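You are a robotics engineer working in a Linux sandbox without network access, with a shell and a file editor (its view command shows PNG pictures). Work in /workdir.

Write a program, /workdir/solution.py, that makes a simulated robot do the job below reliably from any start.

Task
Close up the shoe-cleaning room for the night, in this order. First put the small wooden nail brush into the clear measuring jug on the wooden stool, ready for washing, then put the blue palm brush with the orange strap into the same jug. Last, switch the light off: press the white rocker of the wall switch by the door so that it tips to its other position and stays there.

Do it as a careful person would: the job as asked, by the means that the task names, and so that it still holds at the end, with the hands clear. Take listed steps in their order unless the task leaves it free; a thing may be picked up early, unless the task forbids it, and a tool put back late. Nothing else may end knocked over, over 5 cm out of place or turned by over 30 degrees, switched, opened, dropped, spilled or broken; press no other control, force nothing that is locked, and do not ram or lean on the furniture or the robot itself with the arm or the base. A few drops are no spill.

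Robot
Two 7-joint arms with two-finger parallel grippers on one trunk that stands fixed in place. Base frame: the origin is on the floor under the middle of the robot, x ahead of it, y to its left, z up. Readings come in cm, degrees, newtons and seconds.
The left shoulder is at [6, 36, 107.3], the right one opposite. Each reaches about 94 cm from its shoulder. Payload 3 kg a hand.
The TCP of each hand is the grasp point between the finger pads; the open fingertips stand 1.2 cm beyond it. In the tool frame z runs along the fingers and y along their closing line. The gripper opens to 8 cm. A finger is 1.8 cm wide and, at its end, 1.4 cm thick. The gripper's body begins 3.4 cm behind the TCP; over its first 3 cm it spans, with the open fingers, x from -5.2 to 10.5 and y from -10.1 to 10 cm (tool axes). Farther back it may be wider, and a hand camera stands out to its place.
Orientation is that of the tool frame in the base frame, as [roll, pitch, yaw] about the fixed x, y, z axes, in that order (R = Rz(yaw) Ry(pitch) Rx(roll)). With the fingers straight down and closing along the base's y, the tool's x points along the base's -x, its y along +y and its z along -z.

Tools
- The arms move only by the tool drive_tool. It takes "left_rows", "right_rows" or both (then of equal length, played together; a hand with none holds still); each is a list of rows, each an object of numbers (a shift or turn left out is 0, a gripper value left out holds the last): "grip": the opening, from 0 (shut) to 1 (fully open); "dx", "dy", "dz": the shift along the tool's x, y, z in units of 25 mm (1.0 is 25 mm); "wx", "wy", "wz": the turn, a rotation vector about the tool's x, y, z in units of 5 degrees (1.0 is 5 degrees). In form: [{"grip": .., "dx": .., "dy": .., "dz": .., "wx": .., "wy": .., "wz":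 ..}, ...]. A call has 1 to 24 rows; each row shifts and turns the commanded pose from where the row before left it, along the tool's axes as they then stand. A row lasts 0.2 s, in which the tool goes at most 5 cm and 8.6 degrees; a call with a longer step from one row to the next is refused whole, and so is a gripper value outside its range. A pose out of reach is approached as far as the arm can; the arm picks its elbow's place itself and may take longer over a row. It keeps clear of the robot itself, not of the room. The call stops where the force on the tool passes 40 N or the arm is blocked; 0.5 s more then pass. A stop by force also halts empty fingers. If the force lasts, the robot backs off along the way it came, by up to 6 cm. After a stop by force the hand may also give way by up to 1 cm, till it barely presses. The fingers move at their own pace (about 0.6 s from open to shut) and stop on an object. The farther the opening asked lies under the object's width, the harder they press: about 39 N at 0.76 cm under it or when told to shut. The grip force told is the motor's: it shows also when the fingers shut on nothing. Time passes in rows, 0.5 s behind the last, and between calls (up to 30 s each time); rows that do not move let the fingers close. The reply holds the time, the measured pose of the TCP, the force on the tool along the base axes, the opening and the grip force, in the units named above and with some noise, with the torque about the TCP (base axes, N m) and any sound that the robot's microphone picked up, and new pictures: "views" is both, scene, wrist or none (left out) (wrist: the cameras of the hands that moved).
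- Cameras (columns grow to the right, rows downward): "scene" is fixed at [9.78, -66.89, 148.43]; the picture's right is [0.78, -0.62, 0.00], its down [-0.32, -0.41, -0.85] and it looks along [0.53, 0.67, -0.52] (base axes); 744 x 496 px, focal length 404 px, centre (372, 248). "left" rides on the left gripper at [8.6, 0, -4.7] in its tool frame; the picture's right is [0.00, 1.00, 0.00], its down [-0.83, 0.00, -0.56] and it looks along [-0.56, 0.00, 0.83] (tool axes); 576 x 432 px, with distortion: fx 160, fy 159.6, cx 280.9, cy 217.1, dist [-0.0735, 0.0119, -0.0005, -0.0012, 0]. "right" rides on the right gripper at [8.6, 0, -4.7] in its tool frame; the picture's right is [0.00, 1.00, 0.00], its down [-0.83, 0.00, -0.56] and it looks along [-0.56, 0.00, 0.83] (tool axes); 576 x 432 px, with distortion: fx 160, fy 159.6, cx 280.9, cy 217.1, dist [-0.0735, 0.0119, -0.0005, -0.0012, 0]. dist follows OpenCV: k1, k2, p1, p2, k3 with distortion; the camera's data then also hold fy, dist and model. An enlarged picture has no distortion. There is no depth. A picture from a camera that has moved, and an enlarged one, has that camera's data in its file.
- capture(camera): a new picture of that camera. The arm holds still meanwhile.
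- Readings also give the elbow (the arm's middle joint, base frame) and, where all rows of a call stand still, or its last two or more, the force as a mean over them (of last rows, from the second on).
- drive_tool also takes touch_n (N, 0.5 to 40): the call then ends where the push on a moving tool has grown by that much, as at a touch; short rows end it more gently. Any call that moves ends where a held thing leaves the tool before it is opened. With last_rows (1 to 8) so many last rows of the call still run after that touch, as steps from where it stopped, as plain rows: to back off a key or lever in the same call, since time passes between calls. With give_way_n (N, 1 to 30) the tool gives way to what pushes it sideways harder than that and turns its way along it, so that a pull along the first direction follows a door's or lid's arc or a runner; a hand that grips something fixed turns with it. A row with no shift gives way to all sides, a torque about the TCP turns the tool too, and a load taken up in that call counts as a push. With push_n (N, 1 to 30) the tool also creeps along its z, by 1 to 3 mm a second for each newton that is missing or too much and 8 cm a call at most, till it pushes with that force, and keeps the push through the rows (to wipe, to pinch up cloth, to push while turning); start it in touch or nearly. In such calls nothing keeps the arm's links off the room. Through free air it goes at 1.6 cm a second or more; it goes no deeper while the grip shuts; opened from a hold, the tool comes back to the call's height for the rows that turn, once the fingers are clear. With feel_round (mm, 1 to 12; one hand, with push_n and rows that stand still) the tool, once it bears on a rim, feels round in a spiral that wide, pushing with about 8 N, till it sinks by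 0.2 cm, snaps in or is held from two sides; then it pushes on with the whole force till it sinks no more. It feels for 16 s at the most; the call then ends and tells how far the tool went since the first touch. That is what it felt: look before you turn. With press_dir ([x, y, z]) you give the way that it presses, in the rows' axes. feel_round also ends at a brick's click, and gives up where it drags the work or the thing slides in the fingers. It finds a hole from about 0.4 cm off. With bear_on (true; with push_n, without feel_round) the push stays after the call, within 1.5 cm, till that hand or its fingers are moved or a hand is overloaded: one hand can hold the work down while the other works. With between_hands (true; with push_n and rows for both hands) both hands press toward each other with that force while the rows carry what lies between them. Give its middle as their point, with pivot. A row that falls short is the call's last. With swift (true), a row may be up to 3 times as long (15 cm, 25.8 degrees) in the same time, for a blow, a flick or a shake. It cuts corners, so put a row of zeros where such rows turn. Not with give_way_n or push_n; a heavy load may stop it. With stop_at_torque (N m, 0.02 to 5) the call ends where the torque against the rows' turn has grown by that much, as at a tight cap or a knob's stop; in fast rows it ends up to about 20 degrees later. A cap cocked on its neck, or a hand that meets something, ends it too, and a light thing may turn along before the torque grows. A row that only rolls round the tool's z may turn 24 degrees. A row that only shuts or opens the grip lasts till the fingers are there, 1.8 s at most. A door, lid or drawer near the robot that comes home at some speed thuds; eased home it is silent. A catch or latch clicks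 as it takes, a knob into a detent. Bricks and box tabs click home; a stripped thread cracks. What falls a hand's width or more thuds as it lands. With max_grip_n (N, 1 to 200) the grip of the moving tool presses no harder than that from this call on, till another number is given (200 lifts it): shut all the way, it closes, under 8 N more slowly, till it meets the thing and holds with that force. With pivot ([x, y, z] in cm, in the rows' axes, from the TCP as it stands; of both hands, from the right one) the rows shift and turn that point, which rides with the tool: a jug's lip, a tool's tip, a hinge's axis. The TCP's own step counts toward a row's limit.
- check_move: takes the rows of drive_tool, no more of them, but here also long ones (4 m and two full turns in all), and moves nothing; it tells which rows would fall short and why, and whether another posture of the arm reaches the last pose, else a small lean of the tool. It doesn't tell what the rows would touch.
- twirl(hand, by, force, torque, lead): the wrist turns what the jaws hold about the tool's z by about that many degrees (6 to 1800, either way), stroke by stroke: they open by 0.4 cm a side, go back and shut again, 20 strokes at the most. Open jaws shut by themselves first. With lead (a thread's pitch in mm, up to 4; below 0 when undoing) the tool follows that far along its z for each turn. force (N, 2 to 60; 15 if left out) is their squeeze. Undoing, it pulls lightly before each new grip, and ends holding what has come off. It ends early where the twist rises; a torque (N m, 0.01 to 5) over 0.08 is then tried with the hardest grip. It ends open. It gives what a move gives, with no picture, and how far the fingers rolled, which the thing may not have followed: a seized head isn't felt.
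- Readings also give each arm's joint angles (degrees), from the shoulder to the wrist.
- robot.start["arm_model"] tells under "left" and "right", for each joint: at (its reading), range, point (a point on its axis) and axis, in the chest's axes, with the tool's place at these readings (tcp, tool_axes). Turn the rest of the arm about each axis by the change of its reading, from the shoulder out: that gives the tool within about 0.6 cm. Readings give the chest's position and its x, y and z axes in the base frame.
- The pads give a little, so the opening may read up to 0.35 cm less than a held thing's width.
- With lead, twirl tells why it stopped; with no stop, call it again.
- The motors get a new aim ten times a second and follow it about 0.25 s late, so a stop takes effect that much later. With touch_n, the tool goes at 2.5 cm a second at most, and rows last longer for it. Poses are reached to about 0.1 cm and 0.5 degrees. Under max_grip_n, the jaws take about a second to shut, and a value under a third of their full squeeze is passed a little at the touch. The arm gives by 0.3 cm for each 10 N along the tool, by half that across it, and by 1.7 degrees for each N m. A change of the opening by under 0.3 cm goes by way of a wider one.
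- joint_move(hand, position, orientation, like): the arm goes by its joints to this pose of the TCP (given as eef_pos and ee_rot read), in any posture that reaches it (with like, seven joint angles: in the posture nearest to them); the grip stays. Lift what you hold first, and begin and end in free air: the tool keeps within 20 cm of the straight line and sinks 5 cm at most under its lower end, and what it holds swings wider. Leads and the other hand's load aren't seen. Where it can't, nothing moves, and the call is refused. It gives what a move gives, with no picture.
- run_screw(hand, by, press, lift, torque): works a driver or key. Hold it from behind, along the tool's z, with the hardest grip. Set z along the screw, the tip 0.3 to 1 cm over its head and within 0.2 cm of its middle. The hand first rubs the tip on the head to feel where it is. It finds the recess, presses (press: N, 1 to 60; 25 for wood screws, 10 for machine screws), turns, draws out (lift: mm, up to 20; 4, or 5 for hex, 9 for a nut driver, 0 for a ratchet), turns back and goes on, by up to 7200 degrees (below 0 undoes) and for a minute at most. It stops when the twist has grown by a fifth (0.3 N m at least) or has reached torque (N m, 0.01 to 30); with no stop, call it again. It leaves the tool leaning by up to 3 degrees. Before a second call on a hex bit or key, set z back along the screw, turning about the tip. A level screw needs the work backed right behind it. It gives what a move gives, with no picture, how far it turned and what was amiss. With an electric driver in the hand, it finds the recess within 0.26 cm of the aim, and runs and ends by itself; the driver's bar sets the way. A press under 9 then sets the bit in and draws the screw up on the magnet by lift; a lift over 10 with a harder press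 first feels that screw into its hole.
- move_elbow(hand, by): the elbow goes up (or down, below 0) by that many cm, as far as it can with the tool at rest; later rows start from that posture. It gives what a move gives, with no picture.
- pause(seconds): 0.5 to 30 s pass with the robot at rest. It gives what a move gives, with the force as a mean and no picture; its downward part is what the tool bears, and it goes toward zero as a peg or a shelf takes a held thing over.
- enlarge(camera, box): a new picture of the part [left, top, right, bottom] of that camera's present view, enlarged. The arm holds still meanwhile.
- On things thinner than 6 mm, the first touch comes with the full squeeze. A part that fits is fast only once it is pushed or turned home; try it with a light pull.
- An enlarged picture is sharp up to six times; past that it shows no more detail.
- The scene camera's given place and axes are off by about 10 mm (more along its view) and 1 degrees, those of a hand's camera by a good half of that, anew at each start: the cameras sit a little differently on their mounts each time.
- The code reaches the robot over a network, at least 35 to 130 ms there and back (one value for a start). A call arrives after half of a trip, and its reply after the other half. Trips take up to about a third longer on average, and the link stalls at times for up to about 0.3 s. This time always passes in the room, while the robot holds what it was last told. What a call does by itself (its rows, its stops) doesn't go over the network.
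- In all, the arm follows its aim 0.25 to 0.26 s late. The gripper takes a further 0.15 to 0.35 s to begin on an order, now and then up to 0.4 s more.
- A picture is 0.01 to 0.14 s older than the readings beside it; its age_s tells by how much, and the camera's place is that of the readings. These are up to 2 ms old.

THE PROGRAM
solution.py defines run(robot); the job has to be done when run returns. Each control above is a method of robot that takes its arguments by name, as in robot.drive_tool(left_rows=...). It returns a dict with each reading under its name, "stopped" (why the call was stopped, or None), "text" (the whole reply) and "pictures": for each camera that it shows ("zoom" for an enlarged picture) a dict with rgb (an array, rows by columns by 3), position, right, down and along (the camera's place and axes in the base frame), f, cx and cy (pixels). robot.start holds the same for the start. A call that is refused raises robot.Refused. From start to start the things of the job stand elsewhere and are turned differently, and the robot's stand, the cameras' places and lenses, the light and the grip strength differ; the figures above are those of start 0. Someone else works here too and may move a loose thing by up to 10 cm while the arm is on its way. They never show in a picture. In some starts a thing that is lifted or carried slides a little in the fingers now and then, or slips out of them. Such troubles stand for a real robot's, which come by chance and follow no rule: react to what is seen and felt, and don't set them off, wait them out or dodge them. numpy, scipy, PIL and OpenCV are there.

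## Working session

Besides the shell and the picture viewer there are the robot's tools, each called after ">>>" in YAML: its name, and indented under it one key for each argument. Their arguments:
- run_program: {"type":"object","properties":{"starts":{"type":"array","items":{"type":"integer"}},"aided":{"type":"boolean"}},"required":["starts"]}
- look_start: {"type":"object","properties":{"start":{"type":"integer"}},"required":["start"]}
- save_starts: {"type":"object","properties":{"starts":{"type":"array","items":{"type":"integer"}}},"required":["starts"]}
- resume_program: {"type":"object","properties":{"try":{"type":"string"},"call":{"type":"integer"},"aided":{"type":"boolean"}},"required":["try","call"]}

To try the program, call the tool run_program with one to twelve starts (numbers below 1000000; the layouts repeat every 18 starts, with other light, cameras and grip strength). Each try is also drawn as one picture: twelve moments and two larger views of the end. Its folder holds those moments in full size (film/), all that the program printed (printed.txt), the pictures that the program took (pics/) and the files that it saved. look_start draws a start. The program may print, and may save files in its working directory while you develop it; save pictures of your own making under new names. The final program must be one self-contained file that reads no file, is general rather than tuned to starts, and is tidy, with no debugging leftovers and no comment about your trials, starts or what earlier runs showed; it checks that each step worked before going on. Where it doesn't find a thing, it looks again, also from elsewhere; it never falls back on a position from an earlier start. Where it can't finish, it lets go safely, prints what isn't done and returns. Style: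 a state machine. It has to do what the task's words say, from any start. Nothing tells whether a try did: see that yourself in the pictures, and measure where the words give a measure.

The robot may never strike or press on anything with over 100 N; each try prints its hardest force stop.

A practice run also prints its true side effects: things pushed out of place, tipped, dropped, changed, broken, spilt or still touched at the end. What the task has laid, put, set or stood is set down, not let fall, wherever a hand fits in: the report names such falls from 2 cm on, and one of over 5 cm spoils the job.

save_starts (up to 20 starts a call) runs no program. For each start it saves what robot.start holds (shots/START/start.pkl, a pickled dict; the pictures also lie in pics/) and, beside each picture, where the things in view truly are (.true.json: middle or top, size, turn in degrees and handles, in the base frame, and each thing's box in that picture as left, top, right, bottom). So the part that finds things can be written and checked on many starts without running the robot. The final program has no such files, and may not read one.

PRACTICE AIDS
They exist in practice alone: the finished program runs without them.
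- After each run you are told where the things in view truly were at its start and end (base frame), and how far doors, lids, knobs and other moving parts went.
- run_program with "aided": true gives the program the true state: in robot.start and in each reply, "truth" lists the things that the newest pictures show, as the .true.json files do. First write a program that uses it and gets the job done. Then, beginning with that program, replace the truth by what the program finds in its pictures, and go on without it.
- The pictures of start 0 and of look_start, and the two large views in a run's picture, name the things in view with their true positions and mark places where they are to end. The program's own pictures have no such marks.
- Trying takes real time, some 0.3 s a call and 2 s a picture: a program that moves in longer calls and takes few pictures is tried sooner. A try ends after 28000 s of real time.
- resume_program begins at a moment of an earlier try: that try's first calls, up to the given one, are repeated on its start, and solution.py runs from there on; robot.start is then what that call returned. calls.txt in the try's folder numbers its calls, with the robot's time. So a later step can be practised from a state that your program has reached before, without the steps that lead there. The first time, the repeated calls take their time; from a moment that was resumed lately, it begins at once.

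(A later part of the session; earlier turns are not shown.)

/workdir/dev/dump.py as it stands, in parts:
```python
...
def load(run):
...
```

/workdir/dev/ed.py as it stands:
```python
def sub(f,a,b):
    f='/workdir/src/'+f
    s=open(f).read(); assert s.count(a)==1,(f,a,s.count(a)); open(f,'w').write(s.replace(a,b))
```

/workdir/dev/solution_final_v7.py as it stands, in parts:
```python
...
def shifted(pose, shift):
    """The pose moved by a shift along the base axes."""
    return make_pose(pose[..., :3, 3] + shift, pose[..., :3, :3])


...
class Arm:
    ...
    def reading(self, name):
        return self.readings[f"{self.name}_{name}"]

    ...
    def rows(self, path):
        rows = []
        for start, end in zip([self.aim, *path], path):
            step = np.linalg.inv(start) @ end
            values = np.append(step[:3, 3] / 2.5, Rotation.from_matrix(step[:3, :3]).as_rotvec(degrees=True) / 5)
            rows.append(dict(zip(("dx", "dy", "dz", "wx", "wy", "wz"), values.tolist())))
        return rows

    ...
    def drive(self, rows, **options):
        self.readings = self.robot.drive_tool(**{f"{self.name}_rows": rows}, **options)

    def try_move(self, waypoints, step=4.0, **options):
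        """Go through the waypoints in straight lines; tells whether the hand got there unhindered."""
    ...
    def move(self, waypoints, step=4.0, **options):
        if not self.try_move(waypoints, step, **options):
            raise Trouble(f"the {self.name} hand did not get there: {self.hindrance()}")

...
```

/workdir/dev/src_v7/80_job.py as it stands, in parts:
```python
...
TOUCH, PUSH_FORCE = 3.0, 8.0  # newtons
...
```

```bash
cd /workdir && cat src/80_job.py
```

```text
# ---------------------------------------------------------------- the job

BRUSHES = (NAIL_BRUSH, PALM_BRUSH)
MOST_BALKS, MOST_SETBACKS, MOST_STEPS = 3, 14, 160
TOUCH, PUSH_FORCE = 3.0, 8.0  # newtons
IN_JUG = "in the jug"


def pitched(degrees):
    """The fingers, from straight down, raised toward the wall."""
    return turn("y", -np.radians(degrees)) @ FINGERS_DOWN


def region(centre, half):
    return corners(centre - half, centre + half)


def lookouts(arm, stool):
    """Two places over the stool from which a hand's camera sees it from different sides."""
    for aside, yaw, pitch in ((10.0, -50, 0), (5.0, 50, 20)):
        yield make_pose(stool.middle + (0.0, arm.side * aside, 38.0),
                        turn("z", arm.side * np.radians(yaw)) @ FINGERS_DOWN @ turn("y", np.radians(pitch)))


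class Job:
    """A state machine: each state is a method that returns the next state, or None at the end."""

    def __init__(self, robot):
        self.arms = [Arm(robot, name) for name in HANDS]
        self.eyes = Eyes(robot, self.arms)
        self.room = Room()
        self.arm = self.arms[1]
        self.brush = self.grasp = self.release = self.held = None
        self.spare_place = None  # the pose in which the hand can set down what it holds
        self.in_jug = set()
        self.balked = []  # grasps that the arm could not carry through
        self.pushes = []  # those made so far, so that one that did not help is not made again
        self.lit_level = robot.start["pictures"]["scene"]["rgb"].mean()
        self.light_off = False

    def run(self):
        state, steps, setbacks = self.survey, 0, 0
        while state is not None:
            steps += 1
            if steps > MOST_STEPS or setbacks > MOST_SETBACKS:
                state = self.give_up
            try:
                state = state()
            except (Trouble, self.eyes.robot.Refused) as trouble:
                print(f"{state.__name__}: {trouble}")
                setbacks += 1
                state = None if state == self.give_up else self.recover
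        for brush in BRUSHES:
            if brush not in self.in_jug:
                print(f"Not done: the {brush.name} is not in the jug.")
        print("Done: both brushes are in the jug and the light is off." if self.light_off
              else "Not done: the light is still on.")

    # ------------------------------------------------------------ moving

    def bulk(self, arm):
        """The points of a hand and of what it holds, in the tool's frame."""
        if arm is self.arm and self.held is not None:
            return np.vstack([hand_points(arm.reading("width")), place(self.held, self.brush.body)])
        return OPEN_HAND

    def travel(self, arm, goal, **options):
        arm.move(self.room.route(arm, arm.aim, goal, self.bulk(arm)), **options)

    def rest(self, arm):
        """Take a hand out of the way, to where its camera overlooks the stool."""
        goal = make_pose(REST_PLACE * (1, arm.side, 1), FINGERS_DOWN)
        if self.room.switch is None:
            arm.move([make_pose(np.maximum(arm.aim[:3, 3], goal[:3, 3] * UP - 15), arm.aim[:3, :3]), goal])
        elif max(gap(arm.aim, goal)) > 0.5:
            self.travel(arm, goal)
        arm.unwind()

    def take_arm(self, arm):
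        if arm is not self.arm:
            self.rest(self.arm)
        self.arm = arm

    def clear_way(self, arm, pose):
        """Get the other hand out of this one's way; gives this one's waypoints down to the pose."""
        self.take_arm(arm)
        return self.room.route(arm, arm.aim, pose, OPEN_HAND) + [pose]

    def reach_over(self, pose, opening):
        self.travel(self.arm, pose)
        self.arm.set_opening(opening)

    def lower(self, waypoints, step, slack):
        """Come down gently; tells whether the hand got to the end, or within the slack of its height."""
        return (self.arm.try_move(waypoints, step, touch_n=TOUCH)
                or abs(self.arm.aim[2, 3] - waypoints[-1][2, 3]) < slack)

    def let_go(self):
        """Open the fingers by no more than it takes to free them."""
        if self.arm.reading("grip_force") > 5.0:
            opening = min(self.arm.reading("width") + RELEASE_OPENING, FULL_OPENING)
            self.arm.drive([{"grip": opening / FULL_OPENING}, {}, {}, {}])
        self.held = None

    def set_down(self):
        self.travel(self.arm, self.spare_place, step=3.0)
        self.arm.try_move([shifted(self.spare_place, -0.3 * UP)], 0.4, touch_n=TOUCH)
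        self.let_go()

    # ------------------------------------------------------------ looking

    def stool_views(self, names=None):
        return self.eyes.look(self.room.stool.corners(rise=JUG_HEIGHT, margin=2.0), names)

    def search(self, name, finder):
        """Seek a thing on the stool, from where the cameras are and then from elsewhere."""
        found = finder(self.stool_views())
        for arm in self.arms:
            for pose in lookouts(arm, self.room.stool):
                if found is None:
                    self.take_arm(arm)
                    self.travel(arm, pose)
                    found = finder(self.stool_views())
        if found is None:
            raise Trouble(f"the {name} is not to be seen")
        return found

    def track_jug(self):
        """Look whether the jug has been moved; tells whether it was seen."""
        stool, last = self.room.stool, self.room.jug
        jug = find_jug(self.eyes.look(region(last[:3, 3] + 7 * UP, (11, 11, 8))), stool, last)
        if jug is None or gap(jug, last)[0] > 2.0:
            jug = find_jug(self.stool_views(), stool, last)
        self.room.jug = last if jug is None else jug
        return jug is not None

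    def track_brush(self):
        """Look whether the brush that is to be taken has been moved."""
        last = self.room.lying[self.brush]
        pose = refind_brush(self.brush, self.eyes.look(region(last[:3, 3], (7, 7, 3))), last)
        if pose is None:
            pose = self.whereabouts(self.brush, self.stool_views())
        if pose is None or pose is IN_JUG:
            raise Trouble(f"the {self.brush.name} is out of sight")
        self.room.lying[self.brush] = pose

    def whereabouts(self, brush, views):
        """The pose of a brush that lies beside the jug or on its rim, IN_JUG, or None."""
        def beside_jug(pose):
            return pose is not None and np.linalg.norm((pose - jug)[:2, 3]) > JUG_FOOT + 1.0

        stool, jug = self.room.stool, self.room.jug
        pose = find_brush(brush, views, stool)
        if beside_jug(pose):
            return pose
        pose = find_brush(brush, views, stool, JUG_HEIGHT)
        if pose is not None and jug_distance(pose[:3, 3], jug) < 4.0:
            return pose
        if brush in self.in_jug or shows_in_jug(brush, views, jug) > 5.0:
            return IN_JUG
        pose = find_brush(brush, views, stool, upturned=True)
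        return pose if beside_jug(pose) else None

    # ------------------------------------------------------------ states

    def survey(self):
        """Find the stool, and measure the cameras' mounts on the marks in its top."""
        reach = corners((*ARMS_REACH[0], STOOL_HEIGHT), (*ARMS_REACH[1], STOOL_HEIGHT))
        overviews = self.eyes.look(reach, HANDS)
        stool = find_stool(overviews, STOOL_HEIGHT)
        if stool is None:
            raise Trouble("the stool is not to be seen")
        top = stool.corners(margin=4.0)
        views = self.eyes.look(top, ("right", "left", "scene"))
        for view in views:
            measure_tint(view, stool)
        for arm in self.arms:
            arm.move([make_pose((stool.middle[0], arm.aim[1, 3], 100.0), FINGERS_DOWN)])
            for pose in lookouts(arm, stool):
                arm.move([pose])
                views += self.eyes.look(top, [arm.name])
            self.rest(arm)
        agreeing = calibrate(views, stool)
        self.eyes.trusted = [name for name, wide in self.eyes.wide.items() if wide.camera in agreeing]
        if not set(HANDS) <= set(self.eyes.trusted):
            raise Trouble("the hands' cameras do not agree on the stool")
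        self.room.stool = find_stool(overviews, stool.height) or stool
        return self.locate_switch

    def locate_switch(self):
        """Find the switch, and with it the wall, and see which half of the rocker stands out."""
        nearest = self.room.stool.high[0] - 2.0
        wall = corners((nearest + 10, *WALL_PATCH[0]), (nearest + 10, *WALL_PATCH[1]))
        self.take_arm(self.arms[1])
        views = []
        for y, z in ((-32, 130), (-12, 118), (-22, 112), (-5, 130), (-40, 118)):
            self.arm.move([make_pose((min(nearest - 15, 50.0), y, z), pitched(45))])
            views = views[-1:] + self.eyes.look(wall, [self.arm.name])
            guess, clarity = find_switch(views, nearest) if len(views) == 2 else (None, 0.0)
            if clarity > 0.55:
                break
        else:
            raise Trouble("the switch is not to be seen")
        views = []
        for aside in (13.0, -13.0):
            self.arm.move([make_pose(guess + (-17.0, aside, 6.0), pitched(45))])
            views += self.eyes.look(region(guess, 6.0), [self.arm.name])
        switch, proud_half, fit = fit_rocker(views, guess)
        if fit < 0.55:
            raise Trouble("the rocker is not to be made out")
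        self.room.switch, self.room.proud_half = switch, proud_half
        return self.take_stock

    def take_stock(self):
        """See where the jug and the brushes are, and choose what is to be done next."""
        room = self.room
        self.rest(self.arm)
        room.jug = self.search("jug", lambda views: find_jug(views, room.stool, room.jug))
        room.lying = {}
        for brush in BRUSHES:
            where = self.search(brush.name, lambda views: self.whereabouts(brush, views))
            if where is IN_JUG:
                self.in_jug.add(brush)
            else:
                self.in_jug.discard(brush)
                room.lying[brush] = where
        self.brush = next(iter(room.lying), None)
        return self.press_switch if self.brush is None else self.approach

    def approach(self):
        """Choose a grasp that an arm can carry through, and go to over it."""
        room = self.room
        if len(self.balked) >= MOST_BALKS:
            self.balked.clear()
            return self.push_clear

        def feasible(grasp):
            arm, width = grasp.arm, 2 * self.brush.half[1]
            bulk = np.vstack([hand_points(width), place(grasp.held, self.brush.body)])
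            there = self.clear_way(arm, grasp.pose)
            return room.passable(arm, there) and first_feasible(
                plan_releases(room, arm, self.brush, grasp.held, width, grasp.pose),
                lambda release: room.passable(arm, there + room.route(arm, grasp.pose, release.pose, bulk)
                                              + [release.pose]), tries=6) is not None

        grasps = sorted(plan_grasps(room, self.arms, self.brush, room.lying[self.brush]),
                        key=lambda grasp: grasp.cost + 4.0 * sum(alike(grasp, other) for other in self.balked))
        self.grasp = first_feasible(grasps, feasible)
        if self.grasp is None:
            return self.push_clear
        self.reach_over(self.grasp.pose, self.grasp.opening)
        return self.close_in

    def push_clear(self):
        """Push a brush that the fingers cannot get round to where there is room for them."""
        room = self.room
        jug, pose = room.jug, room.lying[self.brush]
        pushes = sorted(plan_pushes(room, self.arms, self.brush, pose), key=lambda push: push.cost + 15.0 * sum(
            np.abs(push.end - other.end).max() < 0.5 for other in self.pushes))
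        push = first_feasible(pushes, lambda push: room.passable(
            push.arm, self.clear_way(push.arm, push.pose) + [shifted(push.pose, push.shift)]))
        if push is None:
            raise Trouble(f"there is no way to get at the {self.brush.name}")
        self.reach_over(push.pose, FULL_OPENING)
        self.track_jug()
        self.track_brush()
        if max(gap(room.jug, jug)[0], gap(room.lying[self.brush], pose)[0]) > 0.8:
            return self.approach
        self.pushes.append(push)
        if not self.lower([push.pose], 0.4, 0.4):
            raise Trouble(f"the finger did not get to the {self.brush.name}: {push.arm.hindrance()}")
        push.arm.try_move([shifted(push.pose, push.shift)], 0.4, touch_n=PUSH_FORCE)
        push.arm.move([push.pose], 1.0)
        return self.take_stock

    def close_in(self):
        """Come down round the brush in two stages, looking before each whether all is still in place."""
        for rise, step in ((3.5, 1.0), (0.0, 0.4)):
            self.track_jug()
            self.track_brush()
            grasp = same_plan(plan_grasps(self.room, [self.arm], self.brush, self.room.lying[self.brush]), self.grasp)
            if grasp is None:
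                return self.approach
            self.grasp = grasp
            above = make_pose((*grasp.pose[:2, 3], self.arm.aim[2, 3]), grasp.pose[:3, :3])
            if not self.lower([above, shifted(grasp.pose, rise * UP)], step, 0.4):
                self.balked.append(grasp)
                raise Trouble(f"the fingers did not get round the {self.brush.name}: {self.arm.hindrance()}")
        return self.pick_up

    def pick_up(self):
        """Shut the fingers and lift the brush a little, out from under the jug's rim."""
        arm = self.arm
        arm.set_opening(0.0)
        if arm.holding():
            self.held = self.grasp.held
            del self.room.lying[self.brush]
            self.spare_place = plan_side_step(self.room, self.brush, arm.aim, self.bulk(arm))
            arm.move([shifted(arm.aim, UP), shifted(self.spare_place, 3.0 * UP)], 1.0)
        if not arm.holding():
            raise Trouble(f"the {self.brush.name} is not in the fingers")
        return self.carry

    def releases(self):
        return plan_releases(self.room, self.arm, self.brush, self.held, self.arm.reading("width"), self.arm.aim)

    def carry(self):
        """Bring the brush to over the jug."""
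        self.release = first_feasible(self.releases(), lambda release: self.room.passable(
            self.arm, self.room.route(self.arm, self.arm.aim, release.pose, self.bulk(self.arm)) + [release.pose]))
        if self.release is None:
            return self.put_back
        self.travel(self.arm, self.release.pose, step=3.0)
        return self.take_aim

    def take_aim(self):
        """See where the jug is and how the brush lies in the fingers by now."""
        if not self.track_jug():
            for pose in lookouts(self.arm, self.room.stool):
                self.travel(self.arm, pose, step=3.0)
                if self.track_jug():
                    return self.carry
            return self.put_back
        tool = self.arm.pose()
        views = self.eyes.look(region((tool @ self.held)[:3, 3], self.brush.half[0] + 1.5))
        held = find_held_brush(self.brush, views, tool, self.held)
        if held is None:
            return self.put_back
        self.held = held
        self.release = same_plan(self.releases(), self.release)
        return self.carry if self.release is None else self.put_in

    def put_in(self):
        """Lower the brush into the jug as far as the fingers go, and let go of it there."""
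        arm, goal, jug = self.arm, self.release.pose, self.room.jug
        arm.move([make_pose((*goal[:2, 3], arm.aim[2, 3]), goal[:3, :3])], 1.0)
        if not self.lower([goal], 0.4, 1.0):
            raise Trouble(f"the {self.brush.name} did not go in: {arm.hindrance()}")
        if self.track_jug() and gap(self.room.jug, jug)[0] > 1.5:
            return self.carry
        self.let_go()
        arm.move([shifted(arm.aim, 4.0 * UP)], 1.0)
        return self.check_jug

    def put_back(self):
        """Set the brush down where it was taken, to take it afresh."""
        self.set_down()
        self.balked.append(self.grasp)
        raise Trouble(f"the {self.brush.name} could not be brought into the jug as it was held")

    def check_jug(self):
        """Look down into the jug."""
        self.arm.set_opening(FULL_OPENING)
        self.arm.move([shifted(self.arm.aim, 6.0 * UP)])
        views = self.eyes.look(region(self.room.jug[:3, 3] + 6 * UP, 7.0))
        if self.whereabouts(self.brush, views) is IN_JUG:
            self.in_jug.add(self.brush)
            self.balked.clear()
        return self.take_stock

    def press_switch(self):
        """Creep onto the half of the rocker that stands out till it clicks, and see the room go dark."""
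        self.take_arm(self.arms[1])
        arm, axes = self.arm, pitched(70)
        edge = axes @ (-0.9, 0.0, 1.2)  # the edge of the fingertips that meets the rocker
        flush = make_pose(self.room.switch + self.room.proud_half * 0.7 * ROCKER_HALF_HEIGHT * UP - edge, axes)
        arm.set_opening(0.0)
        arm.move([shifted(flush, (-15.0, 0, 0)), shifted(flush, (-4.0, 0, 0))])
        arm.move([shifted(flush, (-1.3, 0, 0))], 0.3, touch_n=TOUCH)
        for depth in np.arange(-1.2, 0.7, 0.1):
            moved = arm.try_move([shifted(flush, (depth, 0, 0))], touch_n=5.0)
            if not moved or "click" in str(arm.readings.get("heard")) or arm.reading("wrist_force")[0] < -5.0:
                break
        arm.move([shifted(arm.aim, (-8.0, 0, 0))], 2.0)
        self.rest(arm)
        self.light_off = self.eyes.light_level() < 0.5 * self.lit_level
        if not self.light_off:
            self.room.switch = None
            raise Trouble("the light did not go out")
        return None

    def recover(self):
        """Get clear of whatever is near, and take the job up again where it stands."""
        if self.room.stool is None or self.room.switch is None:
            for arm in self.arms:
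                self.rest(arm)
            return self.survey if self.room.stool is None else self.locate_switch
        self.arm.drive([{}])
        if self.held is not None and self.arm.holding():
            return self.carry
        self.let_go()
        return self.take_stock

    def give_up(self):
        """Set down what is held, and draw the hands back."""
        if self.held is not None and self.arm.holding():
            self.set_down()
        self.let_go()
        for arm in self.arms:
            self.rest(arm)
        return None


def run(robot):
    Job(robot).run()
```

```bash
cd /workdir && ls -d */ | head -50; ls -d tries/* 2>/dev/null | tail -30; cat dev/calls.sh; cat lg.sh; cat src/50_switch.py
```

```text
dev/
pics/
runs/
shots/
src/
start0/
awk '{k=$4; if(k==p){n++} else {if(p!="") printf "%s@%d %s%d\n", f,t,p,n; p=k;n=1;f=$1;t=$2}} END{printf "%s@%d %s%d\n",f,t,p,n}' runs/$1/calls.txt | sed 's/drive_tool/D/;s/enlarge/E/;s/check_move/C/;s/joint_move/J/' | tr '\n' ';' | fold -w 200; echo
#!/bin/bash
# lg.sh run [pattern]
sed 's/np.float[0-9]*//g' /workdir/runs/$1/log.txt | grep -E "${2:-.}" | cut -c1-${W:-210}
# ---------------------------------------------------------------- the switch
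# Its place is the middle of the rocker's crease. The wall faces the robot.

ROCKER_HALF_WIDTH, ROCKER_HALF_HEIGHT, ROCKER_RISE = 2.2, 2.8, 0.7
WALL_PATCH = ((-60.0, 90.0), (40.0, 150.0))  # the stretch of y and z in which a switch can be reached


def brightness(rgb):
    return np.log(rgb.astype(np.float32).mean(axis=-1) + 4.0)


def find_switch(views, nearest):
    """The place at which all views show an even, light rectangle in a darker frame, and how clearly."""
    step = 0.25
    grid = np.roll(level_grid(*WALL_PATCH, 0.0, step), 1, axis=-1)
    wide, tall = round(ROCKER_HALF_WIDTH / step), round(ROCKER_HALF_HEIGHT / step)
    best = (None, -np.inf)
    for depth in np.arange(nearest, ARMS_REACH[1][0], 0.75):
        grid[..., 0] = depth
        score = 0.0
        for view in views:
            light = brightness(view.sample(grid))
            steps = []
            for axis, half, strip in ((0, wide, (2 * tall - 3, 2)), (1, tall, (2, 2 * wide - 3))):
                smooth = cv2.blur(light, strip)
                steps += [np.roll(smooth, side * (half - 2), axis) - np.roll(smooth, side * (half + 3), axis)
                          for side in (-1, 1)]
            steps = np.tanh(np.array(steps) / 0.5)
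            score = score + (steps.min(axis=0) + steps.mean(axis=0)) / (2 * len(views))
        if score.max() > best[1]:
            best = (grid[np.unravel_index(score.argmax(), score.shape)].copy(), score.max())
    return best


def fit_rocker(views, guess):
    """From views at a slant: the switch's place, the half that stands out (1 is the upper), and the fit."""
    lights = [cv2.GaussianBlur(brightness(view.rgb), (0, 0), 1.0) for view in views]
    heights = np.linspace(-0.9, 0.9, 16) * ROCKER_HALF_HEIGHT
    widths = np.linspace(-0.8, 0.8, 4) * ROCKER_HALF_WIDTH

    def scores(places, proud, blur):
        total = 0.0
        for view, light in zip(views, lights):
            far = np.sign(guess[1] - view.pose()[1, 3])
            edge = np.array([(far * ROCKER_HALF_WIDTH, z, far, 0) for z in heights]
                            + [(y, end * ROCKER_HALF_HEIGHT, 0, end) for y in widths for end in (-1, 1)])
            rise = ROCKER_RISE * np.maximum(proud * edge[:, 1], 0) / ROCKER_HALF_HEIGHT
            inner, outer = (read(light, view.project(
                places[:, None] + np.column_stack([-rise, edge[:, :2] + side * blur * edge[:, 2:]])))
                for side in (-1, 1))
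            total = total + np.tanh((inner - outer) / 0.5).mean(axis=1) / len(views)
        return total

    fits = []
    for proud in (1, -1):
        best = guess
        for blur, span in ((0.4, 2.0), (0.15, 0.5), (0.06, 0.2)):
            places = best + list(itertools.product(np.linspace(-span, span, 15), repeat=3))
            score = scores(places, proud, blur)
            best = places[score.argmax()]
        fits.append((best, proud, score.max()))
    return max(fits, key=lambda fit: fit[2])
```

```bash
cd /workdir && ls runs | tail -30; ls runs/041_start3006 runs/041_start3017; cat runs/041_start3006/printed.txt; tail -30 runs/041_start3006/calls.txt | cut -c1-250
```

```text
037_start2026
037_start2027
038_start2028
038_start2029
038_start2030
038_start2031
038_start2032
038_start2033
038_start2046
038_start2047
038_start2048
038_start2049
038_start2050
038_start2051
039_start2028
040_start2028
041_start3006
041_start3007
041_start3008
041_start3009
041_start3010
041_start3011
041_start3012
041_start3013
041_start3014
041_start3015
041_start3016
041_start3017
042_start3006
043_start3017
runs/041_start3006:
calls.txt
film
film.png
pics
printed.txt
solution.py

runs/041_start3017:
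calls.txt
film
film.png
pics
printed.txt
solution.py
Done: both brushes are in the jug and the light is off.
127 134.8 s enlarge
128 140.4 s drive_tool
129 141.2 s drive_tool
130 141.3 s enlarge
131 141.4 s enlarge
132 141.5 s enlarge
133 142.2 s enlarge
134 142.3 s enlarge
135 142.4 s enlarge
136 142.7 s enlarge
137 142.8 s enlarge
138 142.9 s enlarge
139 144.7 s drive_tool
140 148.3 s drive_tool
141 150.9 s drive_tool
142 151.7 s drive_tool
143 152.5 s drive_tool
144 153.3 s drive_tool
145 154.1 s drive_tool
146 154.9 s drive_tool
147 155.7 s drive_tool
148 156.5 s drive_tool
149 157.3 s drive_tool
150 158.2 s drive_tool
151 159.0 s drive_tool
152 160.0 s drive_tool
153 161.4 s drive_tool
154 166.6 s drive_tool
155 171.2 s joint_move
156 171.3 s capture
```

```bash
cd /workdir && ls dev; cat dev/harness.py
```

```text
base.py
cal.pkl
calls.sh
data.py
dump.py
e1.py
e2.py
e3.py
e4.py
e5.py
e6.py
ed.py
fk.py
handview.py
harness.py
last_lit.py
lib.py
mk_injug.py
slips.py
solution_final_v5.py
solution_final_v6.py
solution_final_v7.py
src_v1
src_v2
src_v3
src_v4
src_v5
src_v6
src_v7
summ.py
t_bad.py
t_bare.py
t_brush.py
t_cal.py
t_cal2.py
t_cal3.py
t_col.py
t_col2.py
t_conf.py
t_dist.py
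t_find.py
t_frame.py
t_frame2.py
t_hand2.py
t_held.py
t_held2.py
t_injug.py
t_injug2.py
t_jug.py
t_jugavg.py
t_jugov.py
t_map.py
t_moved.py
t_nm.py
t_pl.py
t_plan.py
t_pm.py
t_push.py
t_push2.py
t_push3.py
t_shape.py
t_shape2.py
t_show.py
t_side.py
t_stool.py
t_stool2.py
t_stool3.py
t_sw.py
t_up.py
t_wrist.py
t_wrist2.py
t_wrist3.py
x_drag.py
x_drop.py
x_posture.py


# ================================================================ development harness
DEBUG = True; VERBOSE = False
LOG = []; LAST = []; HOOK = None
import pickle as _pk, time as _time, traceback as _tb
np.set_printoptions(precision=2, suppress=True, linewidth=200)
_plain_run = run
def run(robot):
    out = open('log.txt', 'w'); shots = []; now = {'truth': {}, 't': 0, 'state': '', 'calls': 0}
    def note(*a): print(f"[{now['t']:.0f}s c{now['calls']}]", *a, file=out, flush=True)
    def wrap(name):
        f = getattr(robot, name)
        def g(**k):
            try: r = f(**k)
            except robot.Refused as e:
                now['calls'] += 1; note('   ! REFUSED', name, str(e)[:200]); raise
            now['calls'] += 1
            if name == 'joint_move': note('   ! joint_move', k['hand'], np.round(r[k['hand'] + '_joint angles']), r['t'] - now['t'])
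            for t in r.get('truth', []) or []: now['truth'][t['name']] = t
            now['t'] = r.get('t', now['t'])
            if 'push_n' in k: note('   ! wipe', r.get(job.arm.name + '_eef_pos'), r.get(job.arm.name + '_wrist_force'))
            if r.get('stopped') or r.get('heard'): note('   !', name, r.get('stopped'), r.get('heard'), {h: (r.get(h+'_eef_pos'), r.get(h+'_width')) for h in HANDS if h+'_rows' in k})
            if name == 'drive_tool' and job.held is not None and NAMES[job.brush] in now['truth']:
                h = job.arm.name; t = now['truth'][NAMES[job.brush]]
                R = Rotation.from_euler('xyz', r[h+'_ee_rot'], degrees=True).as_matrix()
                note('       inhand', (np.array(t['centre']) - r[h+'_eef_pos']) @ R, 'tilt', t.get('tilt'), 'yaw', t.get('yaw'), 'rot', r[h+'_ee_rot'], 'w', r[h+'_width'], 'g', r[h+'_grip_force'])
            if name == 'enlarge':
                p = dict(r['pictures']['zoom']); p['rgb'] = cv2.imencode('.png', p['rgb'])[1]
                shots.append(dict(cam=k['camera'], state=now['state'], call=now['calls'], pic=p, truth=r.get('truth'), jug=job.room.jug, brush=job.brush and job.brush.name, held=job.held,
                                  tool={a.name: a.pose() for a in job.arms}))
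            return r
        return g
    start0 = robot.start
    if len(start0.get('pictures') or {}) < 3 or 'arm_model' not in start0:
        start0 = dict(robot.pause(seconds=0.5))
        start0['pictures'] = {n: robot.capture(camera=n)['pictures'][n] for n in ('scene', 'left', 'right')}
        start0['arm_model'] = {h: {'point': [[6.0, s * 36.0, 0.0]]} for h, s in (('left', 1), ('right', -1))}
    class P:
        start = start0; Refused = robot.Refused
    for n in ('drive_tool', 'enlarge', 'capture', 'check_move', 'pause', 'joint_move'): setattr(P, n, staticmethod(wrap(n)))
    job = Job(P)
    NAMES = {NAIL_BRUSH: 'nail brush', PALM_BRUSH: 'blue palm brush'}
    def report():
        T = now['truth']; room = job.room
        for l in LOG: note('    ', *l)
        LOG.clear()
        if room.jug is not None and 'measuring jug' in T:
            j = T['measuring jug']; a = np.radians(j['yaw'])
            note('     jug', room.jug[:2, 3], 'err', room.jug[:2, 3] - (j['centre'][:2] - 1.5 * np.array([np.cos(a), np.sin(a)])), round((np.degrees(heading(room.jug) - a) + 180) % 360 - 180, 1), 'tilt', j.get('tilt'))
        for b, p in room.lying.items():
            if NAMES[b] in T:
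                t = T[NAMES[b]]; note('    ', b.name, p[:3, 3], round(np.degrees(heading(p))), 'up', round(p[2, 2], 2), 'err', p[:2, 3] - t['centre'][:2], round((np.degrees(heading(p)) - t['yaw'] + 90) % 180 - 90, 1), 'true z', t['centre'][2], t.get('tilt'))
        if job.held is not None:
            p = job.arm.pose() @ job.held; t = T.get(NAMES[job.brush], {})
            note('     held', job.held[:3, 3], 'pitch', round(np.degrees(np.arcsin(job.held[2, 0]))), 'at', p[:3, 3], 'true', t.get('centre'), t.get('tilt'))
    def trace(name):
        f = getattr(job, name)
        def g():
            now['state'] = name; t0 = _time.process_time()
            try:
                return f()
            except Exception as e:
                note('  TROUBLE', repr(e))
                if not isinstance(e, Trouble): note(_tb.format_exc())
                raise
            finally:
                a = job.arm
                note(name, f'cpu {_time.process_time() - t0:.1f}', a.name, a.reading('eef_pos'), a.reading('ee_rot'), 'w', a.reading('width'), 'q', np.round(a.reading('joint angles')).astype(int), 'aimerr', np.round(a.pose()[:3, 3] - a.aim[:3, 3], 2))
                if name == 'approach' and job.grasp: note('     grasp cost', round(job.grasp.cost, 1), job.grasp.pose[:3, 3], 'tilt', round(np.degrees(np.arccos(min(1, -job.grasp.pose[2, 2])))))
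                if name in ('carry', 'take_aim') and job.release: note('     release cost', round(job.release.cost, 1), job.release.pose[:3, 3])
                if name == 'push_clear' and job.pushes: q = job.pushes[-1]; note('     ! push cost', round(q.cost, 1), 'shift', q.shift, 'expect', q.end[:3, 3], round(np.degrees(heading(q.end))))
                if name == 'locate_switch': note('     switch', job.room.switch, job.room.proud_half, now['truth'].get('light switch rocker', {}).get('pivot'))
                if name == 'survey' and job.room.stool: note('     stool', job.room.stool.low, job.room.stool.high, job.room.stool.height)
                report()
        g.__name__ = name
        setattr(job, name, g)
    for n in STATES:
        if hasattr(job, n): trace(n)
    if HOOK: HOOK(job, now, note, robot)
    try:
        job.run()
    finally:
        s = job.room.stool
        _pk.dump(dict(shots=shots, cams={n: (v.camera.mount_error, v.camera.tint) for n, v in job.eyes.wide.items()}, stool=s and (s.low, s.high, s.height), switch=job.room.switch), open('dump.pkl', 'wb'))
STATES = 'survey locate_switch take_stock approach close_in pick_up carry take_aim put_in check_jug press_switch recover give_up push_clear put_back'.split()
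```

```bash
cd /workdir && ls runs/042_start3006 runs/043_start3017; cat runs/042_start3006/printed.txt | cut -c1-600; echo ------; cat runs/043_start3017/printed.txt | cut -c1-600; cat runs/042_start3006/solution.py | tail -30
```

```text
runs/042_start3006:
calls.txt
film
film.png
printed.txt
solution.py

runs/043_start3017:
calls.txt
film
film.png
printed.txt
solution.py
stopped: stopped in row 1 (right hand): the force on the tool passed its limit at 40 N (the readings are from after the stop); the commanded pose is now the measured one | heard: click
{'t': 160.0, 'right_eef_pos': [82.12, -15.1, 120.93], 'right_ee_rot': [179.4, 70.0, 179.2], 'right_wrist_force': [0.3, -0.9, 0.0], 'right_wrist_torque': [0.0, -0.01, 0.02], 'right_joint angles': [-119.3, -32.9, 124.5, 99.3, -2.4, -7.1, 30.9], 'right_elbow': [22.16, -20.86, 131.51]}
{'t': 161.6, 'right_eef_pos': [82.12, -15.11, 120.94], 'right_wrist_force': [-0.4, 0.3, 0.2]}
------
stopped: stopped in row 1 (right hand): the force on the tool changed by as much as was asked; the commanded pose now lies on the row's line, as far along as the tool got | heard: None
{'t': 142.4, 'right_eef_pos': [81.68, -10.0, 120.84], 'right_ee_rot': [179.7, 70.2, 179.5], 'right_wrist_force': [-0.1, -0.2, 0.0], 'right_wrist_torque': [0.0, -0.03, 0.0], 'right_joint angles': [-114.6, -36.7, 120.4, 95.7, -10.7, -3.6, 43.7], 'right_elbow': [21.65, -18.84, 130.12]}
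{'t': 144.0, 'right_eef_pos': [81.69, -10.02, 120.85], 'right_wrist_force': [-0.6, 0.4, -0.1]}
def run(robot):
    s = robot.start
    print('stopped:', s.get('stopped'), '| heard:', s.get('heard'))
    print({k: s.get(k) for k in ('t', 'right_eef_pos', 'right_ee_rot', 'right_wrist_force', 'right_wrist_torque', 'right_joint angles', 'right_elbow')})
    r = robot.pause(seconds=1.0)
    print({k: r.get(k) for k in ('t', 'right_eef_pos', 'right_wrist_force')})
```

```bash
cd /workdir && cat > /tmp/x_sw.py <<'EOF'
import numpy as np
from scipy.spatial.transform import Rotation
def run(robot):
    r = robot.start
    R = Rotation.from_euler('xyz', r['right_ee_rot'], degrees=True).as_matrix()
    d = R.T @ np.array([0.1, 0, 0]) / 2.5
    def show(r):
        T = {t['name']: t for t in r.get('truth') or []}
        print(r['t'], r['right_eef_pos'], r['right_wrist_force'], r['right_joint angles'], (r.get('stopped') or '')[:80], r.get('heard'), T.get('light switch rocker'))
    show(r)
    for i in range(13):
        r = robot.drive_tool(right_rows=[dict(dx=d[0], dy=d[1], dz=d[2])], touch_n=5.0)
        show(r)
        if 'click' in str(r.get('heard')): break
    r = robot.drive_tool(right_rows=[dict(dx=-20*d[0], dy=-20*d[1], dz=-20*d[2])], views='scene')
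    show(r)
EOF
cp /tmp/x_sw.py solution.py; python - <<'EOF'
import pickle
s = pickle.load(open('/workdir/shots/0/start.pkl','rb'))
m = s['arm_model']['right']
print(m['range'], m['at'])
EOF
```

```text
[[-164.0, 164.0], [-99.0, 99.0], [-164.0, 164.0], [6.0, 174.0], [-164.0, 164.0], [-33.0, 179.0], [-209.0, 119.0]] [5.6, -21.47, 5.17, 106.56, 1.9, 94.83, 10.57]
```

>>> resume_program:
  try: "041_start3006"
  call: 141
  aided: true

```text
start 3006: the program ran to its end; ended at 160 s after 11 calls; force stops 0; side effects: none; picture: runs/044_start3006/film.png
truly, at the start (base frame, cm): nail brush middle [52.1, -20.2, 51.7], turned -80.0 degrees; measuring jug middle [66.4, -15.0, 57.2], turned -154.0 degrees; blue palm brush middle [71.6, 24.7, 51.4], turned -15.0 degrees; light switch rocker middle [83.6, -15.0, 119.3], turned to 7.0 degrees (shut -7.0, open 7.0)
truly, at the end (base frame, cm): nail brush middle [67.6, -14.9, 52.1], turned -85.0 degrees; measuring jug middle [66.4, -15.6, 57.2], turned -154.0 degrees; blue palm brush middle [68.1, -15.1, 55.2], turned -37.0 degrees; light switch rocker middle [83.6, -15.0, 119.3], turned to -6.9 degrees (shut -7.0, open 7.0)
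truly, parts that move: light switch rocker turns from -7 (shut) to 7 (open) degrees: 7 at the start, -6.9 to 7 on the way, -6.9 at the end
1.34, -15.27, 120.78] [1.2, -0.1, 0.5] [-116.8, -32.4, 122.3, 101.5, -2.4, -7.9, 30.9]  None {'name': 'light switch rocker', 'centre': [83.6, -15.0, 119.3], 'handles': [[83.6, -15.0, 117.3]], 'moves': 'turns', 'axis': [0.0, -1.0, 0.0], 'pivot': [83.7, -15.0, 119.3], 'now': 7.0, 'shut_open': [-7.0, 7.0]}
154.9 [81.44, -15.19, 120.69] [-0.4, 0.2, -0.4] [-117.1, -32.6, 122.5, 101.3, -2.4, -8.0, 30.9]  None {'name': 'light switch rocker', 'centre': [83.6, -15.0, 119.3], 'handles': [[83.6, -15.0, 117.3]], 'moves': 'turns', 'axis': [0.0, -1.0, 0.0], 'pivot': [83.7, -15.0, 119.3], 'now': 7.0, 'shut_open': [-7.0, 7.0]}
155.7 [81.54, -15.21, 120.69] [0.1, 0.1, -0.6] [-117.4, -32.7, 122.7, 101.0, -2.4, -7.9, 30.9]  None {'name': 'light switch rocker', 'centre': [83.6, -15.0, 119.3], 'handles': [[83.6, -15.0, 117.3]], 'moves': 'turns', 'axis': [0.0, -1.0, 0.0], 'pivot': [83.7, -15.0, 119.3], 'now': 7.0, 'shut_open': [-7.0, 7.0]}
156.6 [81.58, -15.19, 120.74] [-0.3, -0.1, 0.3] [-117.5, -32.7, 122.9, 100.8, -2.4, -7.7, 30.9]  None {'name': 'light switch rocker', 'centre': [83.6, -15.0, 119.3], 'handles': [[83.6, -15.0, 117.3]], 'moves': 'turns', 'axis': [0.0, -1.0, 0.0], 'pivot': [83.7, -15.0, 119.3], 'now': 7.0, 'shut_open': [-7.0, 7.0]}
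157.4 [81.68, -15.22, 120.79] [-1.0, 0.8, 1.1] [-117.9, -32.7, 123.2, 100.6, -2.5, -7.7, 30.8]  None {'name': 'light switch rocker', 'centre': [83.6, -15.0, 119.3], 'handles': [[83.6, -15.0, 117.3]], 'moves': 'turns', 'axis': [0.0, -1.0, 0.0], 'pivot': [83.7, -15.0, 119.3], 'now': 6.2, 'shut_open': [-7.0, 7.0]}
158.2 [81.78, -15.2, 120.69] [-1.4, -0.1, 0.4] [-118.1, -32.9, 123.4, 100.4, -2.4, -7.7, 30.9]  None {'name': 'light switch rocker', 'centre': [83.6, -15.0, 119.3], 'handles': [[83.5, -15.0, 117.3]], 'moves': 'turns', 'axis': [0.0, -1.0, 0.0], 'pivot': [83.7, -15.0, 119.3], 'now': 3.3, 'shut_open': [-7.0, 7.0]}
159.0 [81.9, -15.25, 120.69] [0.3, -0.3, -0.5] [-118.6, -32.9, 123.8, 100.1, -2.5, -7.6, 30.8]  click {'name': 'light switch rocker', 'centre': [83.6, -15.0, 119.3], 'handles': [[83.2, -15.0, 117.3]], 'moves': 'turns', 'axis': [0.0, -1.0, 0.0], 'pivot': [83.7, -15.0, 119.3], 'now': -6.9, 'shut_open': [-7.0, 7.0]}
159.8 [80.0, -15.32, 120.76] [0.3, -1.2, 0.1] [-112.7, -31.5, 118.8, 104.8, -2.1, -8.9, 30.9]  None {'name': 'light switch rocker', 'centre': [83.6, -15.0, 119.3], 'handles': [[83.2, -15.0, 117.3]], 'moves': 'turns', 'axis': [0.0, -1.0, 0.0], 'pivot': [83.7, -15.0, 119.3], 'now': -6.9, 'shut_open': [-7.0, 7.0]}
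```

```bash
cd /workdir && cut -c1-110 runs/044_start3006/printed.txt; cat > solution.py <<'EOF'
def run(robot):
    r = robot.start
    T = {t['name']: t for t in r.get('truth') or []}
    print(r['t'], r['right_eef_pos'], r['right_wrist_force'], (r.get('stopped') or '')[:80], r.get('heard'), T.get('light switch rocker', {}).get('now'))
    r = robot.capture(camera='scene')
    T = {t['name']: t for t in r.get('truth') or []}
    print(T.get('light switch rocker', {}).get('now'))
EOF
```

```text
150.9 [80.99, -15.19, 120.79] [0.4, -0.7, 0.0] [-115.8, -32.3, 121.4, 102.2, -2.4, -8.1, 30.9]  None {'name': 
151.7 [81.1, -15.12, 120.78] [-0.1, 0.5, -0.9] [-116.0, -32.3, 121.6, 102.0, -2.4, -8.0, 31.0]  None {'name': 
152.5 [81.21, -15.2, 120.8] [-0.2, 0.4, 0.7] [-116.5, -32.4, 122.0, 101.7, -2.4, -8.0, 30.9]  None {'name': 'l
153.3 [81.34, -15.25, 120.79] [-0.8, -0.1, -0.2] [-116.9, -32.4, 122.3, 101.4, -2.4, -7.9, 30.9]  None {'name'
154.1 [81.34, -15.27, 120.78] [1.2, -0.1, 0.5] [-116.8, -32.4, 122.3, 101.5, -2.4, -7.9, 30.9]  None {'name': 
154.9 [81.44, -15.19, 120.69] [-0.4, 0.2, -0.4] [-117.1, -32.6, 122.5, 101.3, -2.4, -8.0, 30.9]  None {'name':
155.7 [81.54, -15.21, 120.69] [0.1, 0.1, -0.6] [-117.4, -32.7, 122.7, 101.0, -2.4, -7.9, 30.9]  None {'name': 
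156.6 [81.58, -15.19, 120.74] [-0.3, -0.1, 0.3] [-117.5, -32.7, 122.9, 100.8, -2.4, -7.7, 30.9]  None {'name':
157.4 [81.68, -15.22, 120.79] [-1.0, 0.8, 1.1] [-117.9, -32.7, 123.2, 100.6, -2.5, -7.7, 30.8]  None {'name': 
158.2 [81.78, -15.2, 120.69] [-1.4, -0.1, 0.4] [-118.1, -32.9, 123.4, 100.4, -2.4, -7.7, 30.9]  None {'name': 
159.0 [81.9, -15.25, 120.69] [0.3, -0.3, -0.5] [-118.6, -32.9, 123.8, 100.1, -2.5, -7.6, 30.8]  click {'name':
159.8 [80.0, -15.32, 120.76] [0.3, -1.2, 0.1] [-112.7, -31.5, 118.8, 104.8, -2.1, -8.9, 30.9]  None {'name': '
```

>>> resume_program:
  try: "041_start3006"
  call: 151
  aided: true

```text
start 3006: the program ran to its end; ended at 159 s after 1 calls; force stops 0; side effects: light switch rocker1 is still touched; picture: runs/045_start3006/film.png
truly, at the start (base frame, cm): nail brush middle [52.1, -20.2, 51.7], turned -80.0 degrees; measuring jug middle [66.4, -15.0, 57.2], turned -154.0 degrees; blue palm brush middle [71.6, 24.7, 51.4], turned -15.0 degrees; light switch rocker middle [83.6, -15.0, 119.3], turned to 7.0 degrees (shut -7.0, open 7.0)
truly, at the end (base frame, cm): nail brush middle [67.6, -14.9, 52.1], turned -85.0 degrees; measuring jug middle [66.4, -15.6, 57.2], turned -154.0 degrees; blue palm brush middle [68.1, -15.1, 55.2], turned -37.0 degrees; light switch rocker middle [83.6, -15.0, 119.3], turned to 0.6 degrees (shut -7.0, open 7.0)
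truly, parts that move: light switch rocker turns from -7 (shut) to 7 (open) degrees: 7 at the start, 0.6 to 7 on the way, 0.6 at the end
159.0 [81.86, -15.21, 120.69] [-0.1, -0.3, 0.0]  None 0.7
0.6
```

>>> resume_program:
  try: "041_start3006"
  call: 150
  aided: true

```text
start 3006: the program ran to its end; ended at 158 s after 1 calls; force stops 0; side effects: light switch rocker1 is still touched; picture: runs/046_start3006/film.png
truly, at the start (base frame, cm): nail brush middle [52.1, -20.2, 51.7], turned -80.0 degrees; measuring jug middle [66.4, -15.0, 57.2], turned -154.0 degrees; blue palm brush middle [71.6, 24.7, 51.4], turned -15.0 degrees; light switch rocker middle [83.6, -15.0, 119.3], turned to 7.0 degrees (shut -7.0, open 7.0)
truly, at the end (base frame, cm): nail brush middle [67.6, -14.9, 52.1], turned -85.0 degrees; measuring jug middle [66.4, -15.6, 57.2], turned -154.0 degrees; blue palm brush middle [68.1, -15.1, 55.2], turned -37.0 degrees; light switch rocker middle [83.6, -15.0, 119.3], turned to 3.9 degrees (shut -7.0, open 7.0)
truly, parts that move: light switch rocker turns from -7 (shut) to 7 (open) degrees: 7 at the start, 3.9 to 7 on the way, 3.9 at the end
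158.2 [81.74, -15.2, 120.73] [-0.8, -0.9, 0.7]  None 4.2
3.9
```

```bash
cd /workdir && cat > solution.py <<'EOF'
import numpy as np
from scipy.spatial.transform import Rotation
def run(robot):
    r = robot.start
    R = Rotation.from_euler('xyz', r['right_ee_rot'], degrees=True).as_matrix()
    d = R.T @ np.array([0.1, 0, 0]) / 2.5
    def show(r):
        T = {t['name']: t for t in r.get('truth') or []}
        print(r['t'], r['right_eef_pos'], r['right_wrist_force'], (r.get('stopped') or '')[:80], r.get('heard'), T.get('light switch rocker', {}).get('now'))
    show(r)
    for i in range(6):
        r = robot.drive_tool(right_rows=[dict(dx=d[0], dy=d[1], dz=d[2])], touch_n=5.0)
        show(r)
        if r['right_wrist_force'][0] < -4: break
    r = robot.drive_tool(right_rows=[dict(dx=-20*d[0], dy=-20*d[1], dz=-20*d[2])])
    show(r)
EOF
```

```text
(no output)
```

>>> resume_program:
  try: "041_start3006"
  call: 151
  aided: true

```text
start 3006: the program ran to its end; ended at 163 s after 4 calls; force stops 0; side effects: none; picture: runs/047_start3006/film.png
truly, at the start (base frame, cm): nail brush middle [52.1, -20.2, 51.7], turned -80.0 degrees; measuring jug middle [66.4, -15.0, 57.2], turned -154.0 degrees; blue palm brush middle [71.6, 24.7, 51.4], turned -15.0 degrees; light switch rocker middle [83.6, -15.0, 119.3], turned to 7.0 degrees (shut -7.0, open 7.0)
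truly, at the end (base frame, cm): nail brush middle [67.6, -14.9, 52.1], turned -85.0 degrees; measuring jug middle [66.4, -15.6, 57.2], turned -154.0 degrees; blue palm brush middle [68.1, -15.1, 55.2], turned -37.0 degrees; light switch rocker middle [83.6, -15.0, 119.3], turned to -7.0 degrees (shut -7.0, open 7.0)
truly, parts that move: light switch rocker turns from -7 (shut) to 7 (open) degrees: 7 at the start, -7 to 7 on the way, -7 at the end
159.0 [81.86, -15.21, 120.69] [-0.1, -0.3, 0.0]  None 0.7
159.8 [82.04, -15.21, 120.73] [0.0, 0.5, -0.9]  click -6.9
160.6 [82.11, -15.19, 120.76] [0.4, 0.2, 0.8]  None -7.0
161.4 [82.12, -15.19, 120.75] [-4.4, -0.8, -0.8]  None -7.0
162.3 [80.38, -15.23, 120.7] [0.5, 0.8, 0.0]  None -7.0
```

```bash
cd /workdir/dev && python - <<'EOF'
from ed import sub
sub('80_job.py', '''        arm.move([shifted(flush, (-1.3, 0, 0))], 0.3, touch_n=TOUCH)
        for depth in np.arange(-1.2, 0.7, 0.1):
            moved = arm.try_move([shifted(flush, (depth, 0, 0))], touch_n=5.0)
            if not moved or "click" in str(arm.readings.get("heard")) or arm.reading("wrist_force")[0] < -5.0:
                break
        arm.move([shifted(arm.aim, (-8.0, 0, 0))], 2.0)
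''', '''        arm.move([shifted(flush, (-1.3, 0, 0))], 0.3, touch_n=TOUCH)
        creep = arm.rows([shifted(arm.aim, (CREEP_STEP, 0, 0))])
        for _ in range(round(2.0 / CREEP_STEP)):
            arm.drive(creep, touch_n=PRESS_FORCE)
            if "click" in str(arm.readings.get("heard")) or -arm.reading("wrist_force")[0] > PRESS_FORCE:
                break
        arm.move([shifted(flush, (-8.0, 0, 0))], 2.0)
''')
sub('80_job.py', '''TOUCH, PUSH_FORCE = 3.0, 8.0  # newtons
''', '''TOUCH, PRESS_FORCE, PUSH_FORCE = 3.0, 5.0, 8.0  # newtons
CREEP_STEP = 0.06  # well under the rocker's travel from its click to its stop
''')
EOF
cd /workdir && ./mk.sh final && grep -cE "DEBUG|LOG|LAST|VERBOSE|truth|open\(|pickle" solution.py; awk 'length>120' solution.py | wc -l; diff dev/solution_final_v7.py solution.py
```

```text
1572 solution.py
0
0
1170c1170,1171
< TOUCH, PUSH_FORCE = 3.0, 8.0  # newtons
---
> TOUCH, PRESS_FORCE, PUSH_FORCE = 3.0, 5.0, 8.0  # newtons
> CREEP_STEP = 0.06  # well under the rocker's travel from its click to its stop
1535,1537c1536,1539
<         for depth in np.arange(-1.2, 0.7, 0.1):
<             moved = arm.try_move([shifted(flush, (depth, 0, 0))], touch_n=5.0)
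<             if not moved or "click" in str(arm.readings.get("heard")) or arm.reading("wrist_force")[0] < -5.0:
---
>         creep = arm.rows([shifted(arm.aim, (CREEP_STEP, 0, 0))])
>         for _ in range(round(2.0 / CREEP_STEP)):
>             arm.drive(creep, touch_n=PRESS_FORCE)
>             if "click" in str(arm.readings.get("heard")) or -arm.reading("wrist_force")[0] > PRESS_FORCE:
1539c1541
<         arm.move([shifted(arm.aim, (-8.0, 0, 0))], 2.0)
---
>         arm.move([shifted(flush, (-8.0, 0, 0))], 2.0)
```

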